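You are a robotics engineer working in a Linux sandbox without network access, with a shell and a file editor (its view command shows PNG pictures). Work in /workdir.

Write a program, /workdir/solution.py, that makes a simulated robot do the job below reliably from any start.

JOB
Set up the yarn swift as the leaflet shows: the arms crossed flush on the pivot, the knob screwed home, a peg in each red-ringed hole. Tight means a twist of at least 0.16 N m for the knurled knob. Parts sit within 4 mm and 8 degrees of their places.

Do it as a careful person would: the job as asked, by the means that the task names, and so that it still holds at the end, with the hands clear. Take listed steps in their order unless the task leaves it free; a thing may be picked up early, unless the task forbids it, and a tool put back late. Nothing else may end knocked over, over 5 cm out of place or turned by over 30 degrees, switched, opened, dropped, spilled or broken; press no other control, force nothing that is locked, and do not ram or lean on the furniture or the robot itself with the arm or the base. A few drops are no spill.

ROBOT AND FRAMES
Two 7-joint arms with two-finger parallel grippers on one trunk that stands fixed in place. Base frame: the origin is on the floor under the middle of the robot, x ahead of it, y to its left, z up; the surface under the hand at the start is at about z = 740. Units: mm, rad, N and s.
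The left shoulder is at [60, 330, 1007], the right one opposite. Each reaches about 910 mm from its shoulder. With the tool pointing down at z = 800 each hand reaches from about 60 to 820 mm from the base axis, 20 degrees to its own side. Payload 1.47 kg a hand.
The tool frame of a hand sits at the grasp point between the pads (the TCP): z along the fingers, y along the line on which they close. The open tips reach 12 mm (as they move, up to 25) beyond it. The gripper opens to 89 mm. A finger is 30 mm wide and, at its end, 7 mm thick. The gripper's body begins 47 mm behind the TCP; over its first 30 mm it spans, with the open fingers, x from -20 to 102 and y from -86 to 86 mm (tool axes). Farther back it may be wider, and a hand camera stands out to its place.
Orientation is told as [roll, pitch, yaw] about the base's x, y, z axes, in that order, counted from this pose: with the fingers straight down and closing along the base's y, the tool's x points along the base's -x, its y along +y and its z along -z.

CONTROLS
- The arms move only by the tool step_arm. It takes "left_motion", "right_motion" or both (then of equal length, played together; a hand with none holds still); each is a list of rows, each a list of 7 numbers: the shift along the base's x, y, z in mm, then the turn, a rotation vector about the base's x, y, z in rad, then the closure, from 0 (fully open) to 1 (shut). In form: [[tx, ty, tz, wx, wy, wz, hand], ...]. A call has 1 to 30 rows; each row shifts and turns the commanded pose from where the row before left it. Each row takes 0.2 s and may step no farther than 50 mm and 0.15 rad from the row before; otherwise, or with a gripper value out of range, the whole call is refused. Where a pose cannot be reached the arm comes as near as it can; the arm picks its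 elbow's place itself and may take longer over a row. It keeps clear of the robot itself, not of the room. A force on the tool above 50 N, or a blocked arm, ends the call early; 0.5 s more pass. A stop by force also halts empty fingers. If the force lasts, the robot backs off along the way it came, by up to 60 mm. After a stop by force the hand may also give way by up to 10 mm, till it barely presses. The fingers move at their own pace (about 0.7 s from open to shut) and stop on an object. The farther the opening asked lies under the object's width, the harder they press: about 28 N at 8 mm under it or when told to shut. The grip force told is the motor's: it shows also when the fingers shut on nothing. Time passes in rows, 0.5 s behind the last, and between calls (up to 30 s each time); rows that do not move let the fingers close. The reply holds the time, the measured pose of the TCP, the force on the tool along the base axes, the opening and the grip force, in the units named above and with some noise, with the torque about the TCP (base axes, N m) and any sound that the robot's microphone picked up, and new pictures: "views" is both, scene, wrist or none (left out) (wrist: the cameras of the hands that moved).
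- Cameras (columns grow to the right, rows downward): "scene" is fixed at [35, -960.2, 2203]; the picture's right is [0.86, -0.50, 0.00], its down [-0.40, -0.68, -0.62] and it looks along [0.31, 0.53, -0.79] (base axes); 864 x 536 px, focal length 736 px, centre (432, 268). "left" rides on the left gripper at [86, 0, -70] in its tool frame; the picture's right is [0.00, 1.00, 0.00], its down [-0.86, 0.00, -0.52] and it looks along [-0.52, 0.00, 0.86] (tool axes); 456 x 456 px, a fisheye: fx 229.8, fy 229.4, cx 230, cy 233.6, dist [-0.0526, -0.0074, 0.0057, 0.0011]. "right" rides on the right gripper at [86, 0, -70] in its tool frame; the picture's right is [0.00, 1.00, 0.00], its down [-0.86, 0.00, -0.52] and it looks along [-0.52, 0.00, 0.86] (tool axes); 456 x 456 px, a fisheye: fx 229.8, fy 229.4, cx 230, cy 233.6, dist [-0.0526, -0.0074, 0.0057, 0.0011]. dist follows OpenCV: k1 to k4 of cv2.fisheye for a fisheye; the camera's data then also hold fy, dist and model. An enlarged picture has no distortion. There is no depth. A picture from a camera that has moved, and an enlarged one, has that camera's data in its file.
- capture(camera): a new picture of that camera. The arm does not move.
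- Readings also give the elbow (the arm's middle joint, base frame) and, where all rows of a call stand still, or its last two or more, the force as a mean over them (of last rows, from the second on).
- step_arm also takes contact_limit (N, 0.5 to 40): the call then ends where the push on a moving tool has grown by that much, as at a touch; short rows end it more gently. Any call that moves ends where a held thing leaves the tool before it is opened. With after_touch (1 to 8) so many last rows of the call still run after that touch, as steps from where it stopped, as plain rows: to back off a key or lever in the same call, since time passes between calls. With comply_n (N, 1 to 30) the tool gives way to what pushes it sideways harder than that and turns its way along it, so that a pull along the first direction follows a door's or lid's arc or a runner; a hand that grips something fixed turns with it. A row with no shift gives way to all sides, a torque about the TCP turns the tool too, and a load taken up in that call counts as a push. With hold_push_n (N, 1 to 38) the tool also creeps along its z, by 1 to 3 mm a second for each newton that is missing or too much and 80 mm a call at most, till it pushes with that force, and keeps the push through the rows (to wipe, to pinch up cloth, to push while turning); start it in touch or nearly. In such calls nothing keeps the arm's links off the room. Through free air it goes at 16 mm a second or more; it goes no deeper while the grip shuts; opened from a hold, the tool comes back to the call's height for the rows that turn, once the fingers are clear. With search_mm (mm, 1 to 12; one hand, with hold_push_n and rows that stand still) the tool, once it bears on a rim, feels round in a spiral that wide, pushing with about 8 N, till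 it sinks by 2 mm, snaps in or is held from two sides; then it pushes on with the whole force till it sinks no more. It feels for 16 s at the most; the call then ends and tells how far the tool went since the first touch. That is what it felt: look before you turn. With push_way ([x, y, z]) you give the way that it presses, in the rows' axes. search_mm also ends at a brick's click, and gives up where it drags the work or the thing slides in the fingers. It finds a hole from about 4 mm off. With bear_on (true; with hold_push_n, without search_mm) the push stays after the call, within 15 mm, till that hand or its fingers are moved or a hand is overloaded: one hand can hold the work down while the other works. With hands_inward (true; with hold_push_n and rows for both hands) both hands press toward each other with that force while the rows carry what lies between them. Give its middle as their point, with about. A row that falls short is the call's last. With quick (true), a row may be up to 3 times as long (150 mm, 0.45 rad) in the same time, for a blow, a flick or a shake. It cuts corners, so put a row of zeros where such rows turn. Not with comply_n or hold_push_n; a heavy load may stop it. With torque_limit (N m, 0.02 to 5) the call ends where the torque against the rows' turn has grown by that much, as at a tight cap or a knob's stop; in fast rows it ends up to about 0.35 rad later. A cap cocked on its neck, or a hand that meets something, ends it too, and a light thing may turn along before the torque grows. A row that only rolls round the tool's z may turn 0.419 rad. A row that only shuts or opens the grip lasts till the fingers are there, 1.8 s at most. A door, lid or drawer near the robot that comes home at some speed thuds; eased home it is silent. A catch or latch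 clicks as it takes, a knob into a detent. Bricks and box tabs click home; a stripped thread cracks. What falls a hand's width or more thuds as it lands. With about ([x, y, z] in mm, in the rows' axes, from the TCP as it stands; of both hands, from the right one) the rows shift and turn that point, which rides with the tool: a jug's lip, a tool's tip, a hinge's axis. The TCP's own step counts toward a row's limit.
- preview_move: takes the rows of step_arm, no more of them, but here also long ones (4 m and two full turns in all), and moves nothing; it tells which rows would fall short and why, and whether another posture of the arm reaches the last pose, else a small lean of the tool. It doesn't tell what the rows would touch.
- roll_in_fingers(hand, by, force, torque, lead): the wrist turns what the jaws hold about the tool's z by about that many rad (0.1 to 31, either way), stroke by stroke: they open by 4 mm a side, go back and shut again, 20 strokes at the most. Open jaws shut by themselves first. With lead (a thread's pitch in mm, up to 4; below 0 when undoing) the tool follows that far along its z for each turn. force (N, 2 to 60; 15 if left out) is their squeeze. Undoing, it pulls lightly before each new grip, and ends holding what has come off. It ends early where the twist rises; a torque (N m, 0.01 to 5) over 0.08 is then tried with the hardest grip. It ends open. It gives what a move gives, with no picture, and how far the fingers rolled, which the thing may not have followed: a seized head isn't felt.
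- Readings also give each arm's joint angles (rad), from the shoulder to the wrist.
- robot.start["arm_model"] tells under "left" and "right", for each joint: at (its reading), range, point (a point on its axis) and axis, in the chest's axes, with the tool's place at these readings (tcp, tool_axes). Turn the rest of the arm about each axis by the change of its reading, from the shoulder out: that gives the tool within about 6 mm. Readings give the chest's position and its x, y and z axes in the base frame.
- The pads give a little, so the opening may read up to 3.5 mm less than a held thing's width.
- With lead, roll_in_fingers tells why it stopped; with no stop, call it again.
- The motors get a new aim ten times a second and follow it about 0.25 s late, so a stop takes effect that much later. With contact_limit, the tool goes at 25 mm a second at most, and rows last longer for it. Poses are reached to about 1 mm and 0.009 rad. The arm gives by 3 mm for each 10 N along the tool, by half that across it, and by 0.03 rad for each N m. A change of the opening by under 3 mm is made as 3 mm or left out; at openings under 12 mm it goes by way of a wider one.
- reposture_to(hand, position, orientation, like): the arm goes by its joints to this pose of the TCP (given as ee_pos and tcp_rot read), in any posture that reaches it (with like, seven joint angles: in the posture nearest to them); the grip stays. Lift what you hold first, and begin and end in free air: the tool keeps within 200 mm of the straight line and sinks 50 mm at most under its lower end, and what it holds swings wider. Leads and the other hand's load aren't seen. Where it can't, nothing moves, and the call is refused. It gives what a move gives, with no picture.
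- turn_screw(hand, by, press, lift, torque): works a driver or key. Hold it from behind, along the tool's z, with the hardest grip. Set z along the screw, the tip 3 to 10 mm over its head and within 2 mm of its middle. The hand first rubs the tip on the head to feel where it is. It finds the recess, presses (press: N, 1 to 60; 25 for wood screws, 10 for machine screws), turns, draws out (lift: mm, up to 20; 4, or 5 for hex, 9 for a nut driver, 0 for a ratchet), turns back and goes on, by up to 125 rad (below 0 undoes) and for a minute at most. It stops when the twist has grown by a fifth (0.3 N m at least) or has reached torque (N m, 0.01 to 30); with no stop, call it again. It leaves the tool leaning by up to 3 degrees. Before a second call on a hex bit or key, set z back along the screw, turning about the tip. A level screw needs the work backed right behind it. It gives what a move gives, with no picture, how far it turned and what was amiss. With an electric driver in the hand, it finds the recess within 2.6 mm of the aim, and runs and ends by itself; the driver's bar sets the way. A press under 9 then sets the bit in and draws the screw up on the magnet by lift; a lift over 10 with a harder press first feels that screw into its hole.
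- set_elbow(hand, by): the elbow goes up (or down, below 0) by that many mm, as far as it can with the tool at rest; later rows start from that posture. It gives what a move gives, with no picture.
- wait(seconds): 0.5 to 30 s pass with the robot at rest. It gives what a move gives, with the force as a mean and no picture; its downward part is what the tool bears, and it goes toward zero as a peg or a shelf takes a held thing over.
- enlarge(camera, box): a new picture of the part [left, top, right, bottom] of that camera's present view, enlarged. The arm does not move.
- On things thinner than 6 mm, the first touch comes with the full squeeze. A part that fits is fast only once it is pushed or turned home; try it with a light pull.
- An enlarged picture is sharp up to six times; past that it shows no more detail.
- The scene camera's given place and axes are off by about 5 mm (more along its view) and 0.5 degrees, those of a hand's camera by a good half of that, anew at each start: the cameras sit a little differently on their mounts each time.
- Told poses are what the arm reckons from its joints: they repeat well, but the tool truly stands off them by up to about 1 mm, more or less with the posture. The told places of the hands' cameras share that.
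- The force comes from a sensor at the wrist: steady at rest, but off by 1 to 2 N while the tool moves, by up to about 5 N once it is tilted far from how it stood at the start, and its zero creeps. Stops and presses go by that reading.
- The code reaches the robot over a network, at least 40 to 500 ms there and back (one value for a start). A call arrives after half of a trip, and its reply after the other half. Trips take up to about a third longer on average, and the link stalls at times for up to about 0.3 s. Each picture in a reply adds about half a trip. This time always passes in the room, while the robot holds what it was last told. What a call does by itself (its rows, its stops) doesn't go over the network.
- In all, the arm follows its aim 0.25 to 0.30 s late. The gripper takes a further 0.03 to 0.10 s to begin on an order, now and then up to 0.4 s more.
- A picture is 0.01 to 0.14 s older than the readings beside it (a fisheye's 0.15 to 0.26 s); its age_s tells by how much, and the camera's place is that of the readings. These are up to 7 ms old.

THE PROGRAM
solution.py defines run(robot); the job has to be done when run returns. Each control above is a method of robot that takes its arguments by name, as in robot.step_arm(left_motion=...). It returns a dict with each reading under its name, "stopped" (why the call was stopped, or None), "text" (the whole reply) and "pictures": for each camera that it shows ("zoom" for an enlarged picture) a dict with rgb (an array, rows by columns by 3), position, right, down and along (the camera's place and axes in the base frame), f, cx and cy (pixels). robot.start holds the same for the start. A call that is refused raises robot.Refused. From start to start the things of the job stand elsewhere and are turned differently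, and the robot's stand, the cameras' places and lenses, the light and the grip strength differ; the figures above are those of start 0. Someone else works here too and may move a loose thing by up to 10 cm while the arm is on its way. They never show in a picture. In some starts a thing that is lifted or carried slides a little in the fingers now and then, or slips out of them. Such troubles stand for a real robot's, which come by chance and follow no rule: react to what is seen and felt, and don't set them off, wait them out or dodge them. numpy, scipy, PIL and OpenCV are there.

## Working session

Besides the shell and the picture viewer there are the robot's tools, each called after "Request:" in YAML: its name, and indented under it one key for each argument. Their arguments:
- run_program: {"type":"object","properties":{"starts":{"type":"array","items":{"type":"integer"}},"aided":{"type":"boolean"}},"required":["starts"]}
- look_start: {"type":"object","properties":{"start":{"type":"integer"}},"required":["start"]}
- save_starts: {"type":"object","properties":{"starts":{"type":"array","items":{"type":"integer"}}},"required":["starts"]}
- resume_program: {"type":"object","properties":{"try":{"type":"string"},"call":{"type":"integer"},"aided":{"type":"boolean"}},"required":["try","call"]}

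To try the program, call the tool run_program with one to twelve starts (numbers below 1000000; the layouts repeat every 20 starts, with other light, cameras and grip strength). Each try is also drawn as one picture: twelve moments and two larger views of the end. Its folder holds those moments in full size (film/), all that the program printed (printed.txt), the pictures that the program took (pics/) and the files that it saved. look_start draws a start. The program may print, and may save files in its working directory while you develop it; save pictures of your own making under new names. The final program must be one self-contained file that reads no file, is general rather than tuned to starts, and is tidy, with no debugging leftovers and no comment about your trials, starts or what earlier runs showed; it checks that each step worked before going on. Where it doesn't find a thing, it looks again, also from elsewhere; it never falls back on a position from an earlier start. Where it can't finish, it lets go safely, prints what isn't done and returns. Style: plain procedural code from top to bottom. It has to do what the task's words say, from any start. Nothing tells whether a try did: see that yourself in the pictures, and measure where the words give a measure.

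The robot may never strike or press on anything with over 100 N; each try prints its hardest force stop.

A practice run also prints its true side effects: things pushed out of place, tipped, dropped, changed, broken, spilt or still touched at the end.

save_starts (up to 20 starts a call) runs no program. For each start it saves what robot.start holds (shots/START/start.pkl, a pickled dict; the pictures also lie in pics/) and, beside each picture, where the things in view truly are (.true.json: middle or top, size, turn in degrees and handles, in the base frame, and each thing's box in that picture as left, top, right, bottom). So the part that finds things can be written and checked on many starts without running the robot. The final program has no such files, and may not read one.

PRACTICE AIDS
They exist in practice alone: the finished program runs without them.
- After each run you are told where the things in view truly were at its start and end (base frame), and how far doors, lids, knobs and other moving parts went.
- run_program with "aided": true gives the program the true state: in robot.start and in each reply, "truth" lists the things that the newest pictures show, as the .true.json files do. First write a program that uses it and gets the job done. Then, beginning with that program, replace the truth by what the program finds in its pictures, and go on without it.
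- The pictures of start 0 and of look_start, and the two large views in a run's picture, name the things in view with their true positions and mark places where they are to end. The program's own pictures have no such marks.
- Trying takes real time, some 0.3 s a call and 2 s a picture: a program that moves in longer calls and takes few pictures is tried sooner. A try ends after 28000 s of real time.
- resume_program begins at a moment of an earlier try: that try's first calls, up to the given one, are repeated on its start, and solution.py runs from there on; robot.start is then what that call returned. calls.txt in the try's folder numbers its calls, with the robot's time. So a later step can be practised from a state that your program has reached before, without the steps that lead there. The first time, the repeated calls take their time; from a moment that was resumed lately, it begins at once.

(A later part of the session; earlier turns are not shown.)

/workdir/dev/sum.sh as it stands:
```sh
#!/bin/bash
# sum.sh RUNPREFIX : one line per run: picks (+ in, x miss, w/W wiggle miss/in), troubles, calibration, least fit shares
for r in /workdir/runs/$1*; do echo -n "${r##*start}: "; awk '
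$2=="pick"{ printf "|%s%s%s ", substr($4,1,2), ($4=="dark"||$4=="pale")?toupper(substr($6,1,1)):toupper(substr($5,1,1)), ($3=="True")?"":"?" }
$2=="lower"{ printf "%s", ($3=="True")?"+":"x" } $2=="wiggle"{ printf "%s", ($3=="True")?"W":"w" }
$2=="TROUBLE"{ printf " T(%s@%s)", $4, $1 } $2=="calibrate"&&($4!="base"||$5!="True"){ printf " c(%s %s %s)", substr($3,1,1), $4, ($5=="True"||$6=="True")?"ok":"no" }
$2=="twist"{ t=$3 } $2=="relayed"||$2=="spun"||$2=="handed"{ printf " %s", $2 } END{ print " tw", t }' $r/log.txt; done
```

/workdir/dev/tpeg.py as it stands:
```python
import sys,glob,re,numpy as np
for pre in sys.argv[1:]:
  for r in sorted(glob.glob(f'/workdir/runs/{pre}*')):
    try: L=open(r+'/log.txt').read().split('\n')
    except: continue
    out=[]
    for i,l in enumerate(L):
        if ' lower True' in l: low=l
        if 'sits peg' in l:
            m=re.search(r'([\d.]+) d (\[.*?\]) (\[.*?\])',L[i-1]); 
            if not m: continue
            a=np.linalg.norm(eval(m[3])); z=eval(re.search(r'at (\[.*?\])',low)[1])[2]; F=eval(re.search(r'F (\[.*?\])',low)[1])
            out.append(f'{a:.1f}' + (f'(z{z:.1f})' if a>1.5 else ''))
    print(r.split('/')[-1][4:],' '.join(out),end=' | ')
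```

Request:
run_program:
  starts: [112,113,115,116,117,118,119,120,134,121,125,137]

```text
start 112: the program ran to its end; ended at 545 s after 247 calls; force stops 0; side effects: none; picture: runs/040_start112/film.png
truly, at the start (base frame, mm): swift base middle [548.0, 367.0, 781.0], turned -159.0 degrees; dark swift arm middle [301.0, 635.0, 749.0], turned -144.0 degrees; pale swift arm middle [447.0, 550.0, 749.0], turned 39.0 degrees; yarn peg middle [614.0, 215.0, 800.0], turned -48.0 degrees; yarn peg middle [653.0, 250.0, 800.0], turned -48.0 degrees; yarn peg middle [691.0, 285.0, 800.0], turned -48.0 degrees; yarn peg middle [730.0, 319.0, 800.0], turned -48.0 degrees; knurled knob middle [630.0, 504.0, 751.0], turned 40.0 degrees; peg holder middle [672.0, 267.0, 750.0], turned -48.0 degrees
truly, at the end (base frame, mm): swift base middle [548.0, 367.0, 781.0], turned -159.0 degrees; dark swift arm middle [549.0, 367.0, 799.0], turned -179.0 degrees; pale swift arm middle [549.0, 367.0, 799.0], turned 91.0 degrees; yarn peg middle [427.0, 366.0, 848.0], turned -3.0 degrees; yarn peg middle [547.0, 489.0, 848.0], turned -93.0 degrees; yarn peg middle [550.0, 245.0, 848.0], turned -77.0 degrees; yarn peg middle [670.0, 368.0, 848.0], turned 42.0 degrees; knurled knob middle [548.0, 367.0, 820.0], turned 35.0 degrees; knob nut middle [120.0, 669.0, 752.0], turned -45.0 degrees; knob nut middle [76.0, 713.0, 752.0], turned -45.0 degrees; basket hoop middle [203.0, 812.0, 747.0], turned 45.0 degrees
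The yarn swift is set up.

start 113: the program ran to its end; ended at 634 s after 329 calls; force stops 0; side effects: none; picture: runs/040_start113/film.png
truly, at the start (base frame, mm): swift base middle [546.0, 6.0, 781.0], turned 177.0 degrees; dark swift arm middle [553.0, 141.0, 749.0], turned -1.0 degrees; pale swift arm middle [617.0, 266.0, 749.0], turned -4.0 degrees; yarn peg middle [391.0, -311.0, 800.0], turned -92.0 degrees; yarn peg middle [443.0, -312.0, 800.0], turned -92.0 degrees; yarn peg middle [495.0, -314.0, 800.0], turned -92.0 degrees; yarn peg middle [547.0, -315.0, 800.0], turned -92.0 degrees; knurled knob middle [418.0, -200.0, 751.0], turned -41.0 degrees; peg holder middle [469.0, -313.0, 750.0], turned -92.0 degrees; knob nut middle [408.0, 388.0, 752.0], turned -90.0 degrees; knob nut middle [408.0, 450.0, 752.0], turned -90.0 degrees; basket hoop middle [568.0, 430.0, 747.0], turned 0.0 degrees
truly, at the end (base frame, mm): swift base middle [546.0, 6.0, 781.0], turned 177.0 degrees; dark swift arm middle [547.0, 6.0, 799.0], turned 38.0 degrees; pale swift arm middle [547.0, 6.0, 799.0], turned -52.0 degrees; yarn peg middle [451.0, -70.0, 848.0], turned -143.0 degrees; yarn peg middle [623.0, -89.0, 848.0], turned -53.0 degrees; yarn peg middle [471.0, 102.0, 848.0], turned -54.0 degrees; yarn peg middle [642.0, 81.0, 848.0], turned 82.0 degrees; knurled knob middle [546.0, 6.0, 820.0], turned 6.0 degrees; felt carrot middle [413.0, 769.0, 798.0], turned -90.0 degrees; basket handle middle [413.0, 610.0, 757.0], turned -90.0 degrees; felt carrot middle [413.0, 825.0, 798.0], turned -90.0 degrees; knob nut middle [408.0, 450.0, 752.0], turned -90.0 degrees; carrot holder middle [413.0, 825.0, 750.0], turned -90.0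 degrees; knob nut middle [408.0, 388.0, 752.0], turned -90.0 degrees; yellow picket middle [512.0, 824.0, 791.0], turned -90.0 degrees; basket base middle [563.0, 635.0, 816.0], turned -90.0 degrees
Trouble: the dark arm slipped out of the fingers.
Trouble: the knob is not where it was seen.
The yarn swift is set up.

start 115: the program ran to its end; ended at 513 s after 261 calls; force stops 0; side effects: none; picture: runs/040_start115/film.png
truly, at the start (base frame, mm): swift base middle [555.0, -22.0, 781.0], turned -169.0 degrees; dark swift arm middle [614.0, 136.0, 749.0], turned -4.0 degrees; pale swift arm middle [787.0, 261.0, 749.0], turned -14.0 degrees; yarn peg middle [513.0, -313.0, 800.0], turned -82.0 degrees; yarn peg middle [564.0, -306.0, 800.0], turned -82.0 degrees; yarn peg middle [616.0, -298.0, 800.0], turned -82.0 degrees; yarn peg middle [667.0, -291.0, 800.0], turned -82.0 degrees; knurled knob middle [729.0, -134.0, 751.0], turned -63.0 degrees; peg holder middle [590.0, -302.0, 750.0], turned -82.0 degrees; knob nut middle [508.0, 388.0, 752.0], turned -90.0 degrees
truly, at the end (base frame, mm): swift base middle [555.0, -22.0, 781.0], turned -169.0 degrees; dark swift arm middle [556.0, -22.0, 799.0], turned 15.0 degrees; pale swift arm middle [555.0, -22.0, 799.0], turned -75.0 degrees; yarn peg middle [587.0, -139.0, 848.0], turned -67.0 degrees; yarn peg middle [438.0, -54.0, 848.0], turned 23.0 degrees; yarn peg middle [524.0, 96.0, 848.0], turned -67.0 degrees; yarn peg middle [673.0, 9.0, 848.0], turned -52.0 degrees; knurled knob middle [555.0, -22.0, 820.0], turned -39.0 degrees; felt carrot middle [513.0, 769.0, 798.0], turned -90.0 degrees; basket handle middle [513.0, 610.0, 757.0], turned -90.0 degrees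; felt carrot middle [513.0, 825.0, 798.0], turned -90.0 degrees; knob nut middle [508.0, 450.0, 752.0], turned -90.0 degrees
The yarn swift is set up.

start 116: the program ran to its end; ended at 496 s after 274 calls; force stops 0; side effects: none; picture: runs/040_start116/film.png
truly, at the start (base frame, mm): swift base middle [605.0, -118.0, 781.0], turned -89.0 degrees; dark swift arm middle [558.0, 159.0, 749.0], turned 1.0 degrees; pale swift arm middle [625.0, 267.0, 749.0], turned -176.0 degrees; yarn peg middle [428.0, -261.0, 800.0], turned -106.0 degrees; yarn peg middle [478.0, -275.0, 800.0], turned -106.0 degrees; yarn peg middle [528.0, -289.0, 800.0], turned -106.0 degrees; yarn peg middle [578.0, -303.0, 800.0], turned -106.0 degrees; knurled knob middle [705.0, -271.0, 751.0], turned 21.0 degrees; peg holder middle [503.0, -282.0, 750.0], turned -106.0 degrees; knob nut middle [458.0, 388.0, 752.0], turned -90.0 degrees
truly, at the end (base frame, mm): swift base middle [605.0, -118.0, 781.0], turned -89.0 degrees; dark swift arm middle [606.0, -117.0, 799.0], turned 53.0 degrees; pale swift arm middle [606.0, -117.0, 799.0], turned 143.0 degrees; yarn peg middle [532.0, -214.0, 848.0], turned -158.0 degrees; yarn peg middle [703.0, -191.0, 848.0], turned -49.0 degrees; yarn peg middle [508.0, -43.0, 848.0], turned -49.0 degrees; yarn peg middle [680.0, -20.0, 848.0], turned -94.0 degrees; knurled knob middle [605.0, -118.0, 820.0], turned 21.0 degrees; felt carrot middle [463.0, 769.0, 798.0], turned -90.0 degrees; basket handle middle [463.0, 610.0, 757.0], turned -90.0 degrees; felt carrot middle [463.0, 825.0, 798.0], turned -90.0 degrees; knob nut middle [458.0, 450.0, 752.0], turned -90.0 degrees; carrot holder middle [463.0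, 825.0, 750.0], turned -90.0 degrees; knob nut middle [458.0, 388.0, 752.0], turned -90.0 degrees
The yarn swift is set up.

start 117: the program ran to its end; ended at 633 s after 313 calls; force stops 0; side effects: none; picture: runs/040_start117/film.png
truly, at the start (base frame, mm): swift base middle [461.0, -203.0, 781.0], turned -89.0 degrees; dark swift arm middle [474.0, 60.0, 749.0], turned -1.0 degrees; pale swift arm middle [485.0, 178.0, 749.0], turned 179.0 degrees; yarn peg middle [353.0, -340.0, 800.0], turned -87.0 degrees; yarn peg middle [405.0, -337.0, 800.0], turned -87.0 degrees; yarn peg middle [457.0, -335.0, 800.0], turned -87.0 degrees; yarn peg middle [509.0, -332.0, 800.0], turned -87.0 degrees; knurled knob middle [590.0, -151.0, 751.0], turned -12.0 degrees; peg holder middle [431.0, -336.0, 750.0], turned -87.0 degrees; leaflet middle [802.0, -41.0, 873.0], turned -85.0 degrees; knob nut middle [358.0, 288.0, 752.0], turned -90.0 degrees
truly, at the end (base frame, mm): swift base middle [461.0, -203.0, 781.0], turned -89.0 degrees; dark swift arm middle [461.0, -203.0, 799.0], turned -52.0 degrees; pale swift arm middle [461.0, -203.0, 799.0], turned -143.0 degrees; yarn peg middle [364.0, -277.0, 848.0], turned -139.0 degrees; yarn peg middle [536.0, -298.0, 848.0], turned -49.0 degrees; yarn peg middle [386.0, -107.0, 848.0], turned -49.0 degrees; yarn peg middle [558.0, -129.0, 848.0], turned -139.0 degrees; knurled knob middle [461.0, -203.0, 820.0], turned -86.0 degrees; felt carrot middle [363.0, 669.0, 798.0], turned -90.0 degrees; felt carrot middle [363.0, 725.0, 798.0], turned -90.0 degrees; basket handle middle [363.0, 510.0, 757.0], turned -90.0 degrees; carrot holder middle [363.0, 725.0, 750.0], turned -90.0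 degrees; yellow picket middle [462.0, 724.0, 791.0], turned -90.0 degrees; yellow picket middle [506.0, 724.0, 791.0], turned -90.0 degrees; basket base middle [513.0, 535.0, 816.0], turned -90.0 degrees; lilac picket middle [550.0, 724.0, 791.0], turned -90.0 degrees
125s relayed knob True
Trouble: the knob slipped out of the fingers.
The yarn swift is set up.

start 118: the program ran to its end; ended at 494 s after 242 calls; force stops 0; side effects: none; picture: runs/040_start118/film.png
truly, at the start (base frame, mm): swift base middle [721.0, -114.0, 781.0], turned 9.0 degrees; dark swift arm middle [621.0, 134.0, 749.0], turned -179.0 degrees; pale swift arm middle [650.0, 245.0, 749.0], turned -165.0 degrees; yarn peg middle [491.0, -364.0, 800.0], turned -90.0 degrees; yarn peg middle [543.0, -363.0, 800.0], turned -90.0 degrees; yarn peg middle [595.0, -363.0, 800.0], turned -90.0 degrees; yarn peg middle [647.0, -363.0, 800.0], turned -90.0 degrees; knurled knob middle [496.0, -292.0, 751.0], turned -125.0 degrees; peg holder middle [569.0, -363.0, 750.0], turned -90.0 degrees; knob nut middle [508.0, 338.0, 752.0], turned -90.0 degrees; knob nut middle [508.0, 400.0, 752.0], turned -90.0 degrees
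truly, at the end (base frame, mm): swift base middle [721.0, -114.0, 781.0], turned 9.0 degrees; dark swift arm middle [722.0, -114.0, 799.0], turned -135.0 degrees; pale swift arm middle [722.0, -114.0, 799.0], turned 135.0 degrees; yarn peg middle [808.0, -28.0, 848.0], turned -110.0 degrees; yarn peg middle [635.0, -199.0, 848.0], turned -135.0 degrees; yarn peg middle [636.0, -27.0, 848.0], turned -45.0 degrees; yarn peg middle [807.0, -200.0, 848.0], turned -151.0 degrees; knurled knob middle [721.0, -114.0, 820.0], turned -41.0 degrees; felt carrot middle [513.0, 719.0, 798.0], turned -90.0 degrees; felt carrot middle [513.0, 775.0, 798.0], turned -90.0 degrees; basket handle middle [513.0, 560.0, 757.0], turned -90.0 degrees; carrot holder middle [513.0, 775.0, 750.0], turned -90.0 degrees
The yarn swift is set up.

start 119: the program ran to its end; ended at 455 s after 244 calls; force stops 0; side effects: none; picture: runs/040_start119/film.png
truly, at the start (base frame, mm): swift base middle [715.0, -182.0, 781.0], turned 112.0 degrees; dark swift arm middle [633.0, 135.0, 749.0], turned 2.0 degrees; pale swift arm middle [650.0, 224.0, 749.0], turned -4.0 degrees; yarn peg middle [497.0, -355.0, 800.0], turned -93.0 degrees; yarn peg middle [549.0, -357.0, 800.0], turned -93.0 degrees; yarn peg middle [601.0, -360.0, 800.0], turned -93.0 degrees; yarn peg middle [653.0, -363.0, 800.0], turned -93.0 degrees; knurled knob middle [804.0, -332.0, 751.0], turned -118.0 degrees; peg holder middle [575.0, -359.0, 750.0], turned -93.0 degrees; knob nut middle [508.0, 338.0, 752.0], turned -90.0 degrees; knob nut middle [508.0, 400.0, 752.0], turned -90.0 degrees; basket hoop middle [668.0, 380.0, 747.0], turned 0.0 degrees
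truly, at the end (base frame, mm): swift base middle [715.0, -182.0, 781.0], turned 111.0 degrees; dark swift arm middle [715.0, -182.0, 799.0], turned 45.0 degrees; pale swift arm middle [715.0, -182.0, 799.0], turned -45.0 degrees; yarn peg middle [801.0, -96.0, 848.0], turned -62.0 degrees; yarn peg middle [802.0, -268.0, 848.0], turned -124.0 degrees; yarn peg middle [628.0, -268.0, 848.0], turned -138.0 degrees; yarn peg middle [628.0, -96.0, 848.0], turned -49.0 degrees; knurled knob middle [715.0, -182.0, 820.0], turned -139.0 degrees; felt carrot middle [513.0, 719.0, 798.0], turned -90.0 degrees; felt carrot middle [513.0, 775.0, 798.0], turned -90.0 degrees; basket handle middle [513.0, 560.0, 757.0], turned -90.0 degrees; carrot holder middle [513.0, 775.0, 750.0], turned -90.0 degrees
The yarn swift is set up.

start 120: the program ran to its end; ended at 462 s after 253 calls; force stops 0; side effects: none; picture: runs/040_start120/film.png
truly, at the start (base frame, mm): swift base middle [557.0, -120.0, 781.0], turned 3.0 degrees; dark swift arm middle [579.0, 132.0, 749.0], turned -173.0 degrees; pale swift arm middle [622.0, 231.0, 749.0], turned 1.0 degrees; yarn peg middle [430.0, -342.0, 800.0], turned -88.0 degrees; yarn peg middle [482.0, -340.0, 800.0], turned -88.0 degrees; yarn peg middle [534.0, -339.0, 800.0], turned -88.0 degrees; yarn peg middle [586.0, -337.0, 800.0], turned -88.0 degrees; knurled knob middle [695.0, -364.0, 751.0], turned 166.0 degrees; peg holder middle [508.0, -340.0, 750.0], turned -88.0 degrees; knob nut middle [408.0, 338.0, 752.0], turned -90.0 degrees; basket hoop middle [568.0, 380.0, 747.0], turned 0.0 degrees; knob nut middle [408.0, 400.0, 752.0], turned -90.0 degrees
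truly, at the end (base frame, mm): swift base middle [557.0, -120.0, 781.0], turned 3.0 degrees; dark swift arm middle [557.0, -120.0, 799.0], turned -135.0 degrees; pale swift arm middle [557.0, -120.0, 799.0], turned -45.0 degrees; yarn peg middle [470.0, -207.0, 848.0], turned -133.0 degrees; yarn peg middle [644.0, -207.0, 848.0], turned -44.0 degrees; yarn peg middle [471.0, -34.0, 848.0], turned -44.0 degrees; yarn peg middle [643.0, -35.0, 848.0], turned -133.0 degrees; knurled knob middle [557.0, -120.0, 820.0], turned -126.0 degrees; felt carrot middle [413.0, 719.0, 798.0], turned -90.0 degrees; felt carrot middle [413.0, 775.0, 798.0], turned -90.0 degrees; basket handle middle [413.0, 560.0, 757.0], turned -90.0 degrees; carrot holder middle [413.0, 775.0, 750.0], turned -90.0 degrees; knob nut middle [408.0, 400.0, 752.0], turned -90.0 degrees; yellow picket middle [512.0, 774.0, 791.0], turned -90.0 degrees; basket base middle [563.0, 585.0, 816.0], turned -90.0 degrees; yellow picket middle [556.0, 774.0, 791.0], turned -90.0 degrees
The yarn swift is set up.

start 134: the program ran to its end; ended at 606 s after 334 calls; force stops 0; side effects: none; picture: runs/040_start134/film.png
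truly, at the start (base frame, mm): swift base middle [641.0, -174.0, 781.0], turned 118.0 degrees; dark swift arm middle [583.0, 0.0, 749.0], turned -9.0 degrees; pale swift arm middle [557.0, 148.0, 749.0], turned -1.0 degrees; yarn peg middle [563.0, -397.0, 800.0], turned -74.0 degrees; yarn peg middle [613.0, -383.0, 800.0], turned -74.0 degrees; yarn peg middle [663.0, -369.0, 800.0], turned -74.0 degrees; yarn peg middle [713.0, -354.0, 800.0], turned -74.0 degrees; knurled knob middle [780.0, -394.0, 751.0], turned 0.0 degrees; knob nut middle [458.0, 288.0, 752.0], turned -90.0 degrees; knob nut middle [458.0, 350.0, 752.0], turned -90.0 degrees; basket hoop middle [618.0, 330.0, 747.0], turned 0.0 degrees; peg holder middle [638.0, -376.0, 750.0], turned -74.0 degrees
truly, at the end (base frame, mm): swift base middle [641.0, -174.0, 781.0], turned 118.0 degrees; dark swift arm middle [641.0, -175.0, 799.0], turned 67.0 degrees; pale swift arm middle [641.0, -174.0, 799.0], turned -22.0 degrees; yarn peg middle [595.0, -287.0, 848.0], turned -79.0 degrees; yarn peg middle [528.0, -129.0, 848.0], turned -22.0 degrees; yarn peg middle [755.0, -220.0, 848.0], turned -51.0 degrees; yarn peg middle [688.0, -62.0, 848.0], turned -110.0 degrees; knurled knob middle [641.0, -174.0, 820.0], turned 125.0 degrees; felt carrot middle [463.0, 669.0, 798.0], turned -90.0 degrees; felt carrot middle [463.0, 725.0, 798.0], turned -90.0 degrees; basket handle middle [463.0, 510.0, 757.0], turned -90.0 degrees; carrot holder middle [463.0, 725.0, 750.0], turned -90.0 degrees; yellow picket middle [562.0, 724.0, 791.0], turned -90.0 degrees
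Trouble: the knob slipped out of the fingers.
277s spun 0.45 now 68.75
The yarn swift is set up.

start 121: the program ran to its end; ended at 512 s after 260 calls; force stops 0; side effects: none; picture: runs/040_start121/film.png
truly, at the start (base frame, mm): swift base middle [606.0, -17.0, 781.0], turned 157.0 degrees; dark swift arm middle [631.0, 196.0, 749.0], turned 0.0 degrees; pale swift arm middle [699.0, 297.0, 749.0], turned 6.0 degrees; yarn peg middle [471.0, -220.0, 800.0], turned -91.0 degrees; yarn peg middle [523.0, -221.0, 800.0], turned -91.0 degrees; yarn peg middle [575.0, -221.0, 800.0], turned -91.0 degrees; yarn peg middle [627.0, -222.0, 800.0], turned -91.0 degrees; knurled knob middle [711.0, -271.0, 751.0], turned 47.0 degrees; peg holder middle [549.0, -221.0, 750.0], turned -91.0 degrees; knob nut middle [508.0, 388.0, 752.0], turned -90.0 degrees; knob nut middle [508.0, 450.0, 752.0], turned -90.0 degrees
truly, at the end (base frame, mm): swift base middle [606.0, -17.0, 781.0], turned 157.0 degrees; dark swift arm middle [606.0, -18.0, 799.0], turned 37.0 degrees; pale swift arm middle [606.0, -18.0, 799.0], turned -52.0 degrees; yarn peg middle [704.0, 56.0, 848.0], turned -114.0 degrees; yarn peg middle [509.0, -91.0, 848.0], turned -158.0 degrees; yarn peg middle [681.0, -114.0, 848.0], turned -53.0 degrees; yarn peg middle [531.0, 79.0, 848.0], turned -57.0 degrees; knurled knob middle [606.0, -17.0, 820.0], turned 64.0 degrees; felt carrot middle [513.0, 769.0, 798.0], turned -90.0 degrees; basket handle middle [513.0, 610.0, 757.0], turned -90.0 degrees; felt carrot middle [513.0, 825.0, 798.0], turned -90.0 degrees; knob nut middle [508.0, 450.0, 752.0], turned -90.0 degrees
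The yarn swift is set up.

start 125: the program ran to its end; ended at 472 s after 253 calls; force stops 0; side effects: none; picture: runs/040_start125/film.png
truly, at the start (base frame, mm): swift base middle [638.0, 85.0, 781.0], turned 37.0 degrees; dark swift arm middle [530.0, 289.0, 749.0], turned -5.0 degrees; pale swift arm middle [589.0, 392.0, 749.0], turned 0.0 degrees; yarn peg middle [465.0, -207.0, 800.0], turned -83.0 degrees; yarn peg middle [517.0, -201.0, 800.0], turned -83.0 degrees; yarn peg middle [568.0, -194.0, 800.0], turned -83.0 degrees; yarn peg middle [620.0, -188.0, 800.0], turned -83.0 degrees; knurled knob middle [376.0, -98.0, 751.0], turned -51.0 degrees; peg holder middle [543.0, -198.0, 750.0], turned -83.0 degrees; knob nut middle [408.0, 488.0, 752.0], turned -90.0 degrees; knob nut middle [408.0, 550.0, 752.0], turned -90.0 degrees; basket hoop middle [568.0, 530.0, 747.0], turned 0.0 degrees
truly, at the end (base frame, mm): swift base middle [638.0, 86.0, 781.0], turned 38.0 degrees; dark swift arm middle [638.0, 86.0, 799.0], turned 46.0 degrees; pale swift arm middle [638.0, 85.0, 799.0], turned -45.0 degrees; yarn peg middle [724.0, 173.0, 848.0], turned -112.0 degrees; yarn peg middle [553.0, 172.0, 848.0], turned -23.0 degrees; yarn peg middle [724.0, -1.0, 848.0], turned -83.0 degrees; yarn peg middle [553.0, -2.0, 848.0], turned -143.0 degrees; knurled knob middle [638.0, 86.0, 820.0], turned 34.0 degrees; knob nut middle [408.0, 550.0, 752.0], turned -90.0 degrees; basket handle middle [413.0, 710.0, 757.0], turned -90.0 degrees; knob nut middle [408.0, 488.0, 752.0], turned -90.0 degrees; felt carrot middle [413.0, 869.0, 798.0], turned -90.0 degrees; felt carrot middle [413.0, 925.0, 798.0], turned -90.0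 degrees
The yarn swift is set up.

start 137: the program ran to its end; ended at 581 s after 312 calls; force stops 0; side effects: none; picture: runs/040_start137/film.png
truly, at the start (base frame, mm): swift base middle [461.0, -203.0, 781.0], turned -89.0 degrees; dark swift arm middle [474.0, 60.0, 749.0], turned -1.0 degrees; pale swift arm middle [485.0, 178.0, 749.0], turned 179.0 degrees; yarn peg middle [353.0, -340.0, 800.0], turned -87.0 degrees; yarn peg middle [405.0, -337.0, 800.0], turned -87.0 degrees; yarn peg middle [457.0, -335.0, 800.0], turned -87.0 degrees; yarn peg middle [509.0, -332.0, 800.0], turned -87.0 degrees; knurled knob middle [590.0, -151.0, 751.0], turned -12.0 degrees; peg holder middle [431.0, -336.0, 750.0], turned -87.0 degrees; knob nut middle [358.0, 288.0, 752.0], turned -90.0 degrees; leaflet middle [802.0, -41.0, 873.0], turned -85.0 degrees; basket hoop middle [518.0, 330.0, 747.0], turned 0.0 degrees; knob nut middle [358.0, 350.0, 752.0], turned -90.0 degrees
truly, at the end (base frame, mm): swift base middle [461.0, -203.0, 781.0], turned -89.0 degrees; dark swift arm middle [460.0, -204.0, 799.0], turned 38.0 degrees; pale swift arm middle [461.0, -204.0, 799.0], turned 128.0 degrees; yarn peg middle [363.0, -278.0, 848.0], turned -139.0 degrees; yarn peg middle [535.0, -300.0, 848.0], turned -50.0 degrees; yarn peg middle [386.0, -107.0, 848.0], turned -50.0 degrees; yarn peg middle [557.0, -130.0, 848.0], turned -140.0 degrees; knurled knob middle [461.0, -203.0, 820.0], turned -114.0 degrees; felt carrot middle [363.0, 669.0, 798.0], turned -90.0 degrees; felt carrot middle [363.0, 725.0, 798.0], turned -90.0 degrees; basket handle middle [363.0, 510.0, 757.0], turned -90.0 degrees; carrot holder middle [363.0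, 725.0, 750.0], turned -90.0 degrees; yellow picket middle [462.0, 724.0, 791.0], turned -90.0 degrees; yellow picket middle [506.0, 724.0, 791.0], turned -90.0 degrees; basket base middle [513.0, 535.0, 816.0], turned -90.0 degrees; lilac picket middle [550.0, 724.0, 791.0], turned -90.0 degrees
Trouble: the knob is not where it was seen.
176s relayed knob True
The yarn swift is set up.
```

```bash
cd /workdir; ls; ls dev; cd dev; ./sum.sh 040 | head -80; python tpeg.py 040
```

```text
__pycache__
dev
pics
runs
shots
solution.py
start0
all.py
ba.py
ba2.py
ba3.py
build.sh
c1.py
c2.py
data.py
drops.py
e1.py
e2.py
e3.py
e4.py
e5.py
e6.py
ed.py
gp.py
lg.sh
lib0.py
m.png
m1.png
meas.py
mock.py
mont.py
ov.py
scenes0.png
scenes1.png
scenes2.png
scenes3.png
scenes4.png
show.py
spy.py
src
src_v1
sum.sh
t.py
t2.py
t3.py
t4.py
t5.py
tf.py
tfit.py
tp.py
tpeg.py
tr.py
ts.py
tv.py
ty.py
x1.py
x2.py
xrel.py
z.py
112: |daL +|paL xwxW|knL +|peL +|peL +|peL +|peL + tw 0.26
113:  T(go@106s)|daR xW|paL + T(pick_up@247s)|knR +|peR +|peR +|peR +|peR + tw 0.24
115: |daL +|paL +|knR +|peR +|peR +|peR +|peR + tw 0.26
116: |daR +|paL xW|knR +|peR +|peR +|peR +|peR + tw 0.26
117: |knR + relayed|daR +|paR +|knR  T(go@213s)|knR +|peR +|peR +|peR +|peR + tw 0.24
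118: |daR +|paR +|knR +|peR +|peR +|peR +|peR + tw 0.27
119: |daR +|paR xW|knR +|peR +|peR +|peR +|peR + tw 0.22
120: |daL +|paL xW|knR +|peR +|peR +|peR +|peR + tw 0.26
121: |daL +|paL +|knR +|peL +|peR +|peR +|peR + tw 0.23
125: |daL +|paL xW|knL +|peL +|peL +|peL +|peR + tw 0.25
134: |daR +|paR xW|knR  T(go@193s) relayed spun|knR +|peR +|peR +|peR +|peR + tw 0.23
137:  T(pick_up@95s)|knR + relayed|daR xW|paR xW|knR +|peR +|peR +|peR +|peR + tw 0.24
start112 0.2 0.2 0.1 0.1 0.1 0.3 0.4 0.4 | start113 0.3 0.2 0.2 0.1 0.6 0.4 0.0 0.3 | start115 0.3 0.3 0.3 0.2 0.1 0.5 0.0 0.4 | start116 0.2 0.0 0.1 0.2 0.1 0.4 0.0 0.0 | start117 0.3 0.2 0.1 0.4 0.3 0.3 0.1 0.2 | start118 0.2 0.1 0.1 0.1 0.1 0.4 0.2 0.1 | start119 0.2 0.1 0.1 0.1 0.2 0.1 0.4 0.4 | start120 0.2 0.2 0.0 0.1 0.3 0.2 0.0 0.3 | start121 0.4 0.1 0.0 0.1 0.2 0.2 0.1 0.1 | start125 0.6 0.0 0.3 0.3 0.1 0.8 0.0 0.1 | start134 0.2 0.4 0.2 0.2 0.4 0.4 0.0 0.1 | start137 0.2 0.2 0.3 0.2 0.3 0.4 0.8 0.0 | 
```

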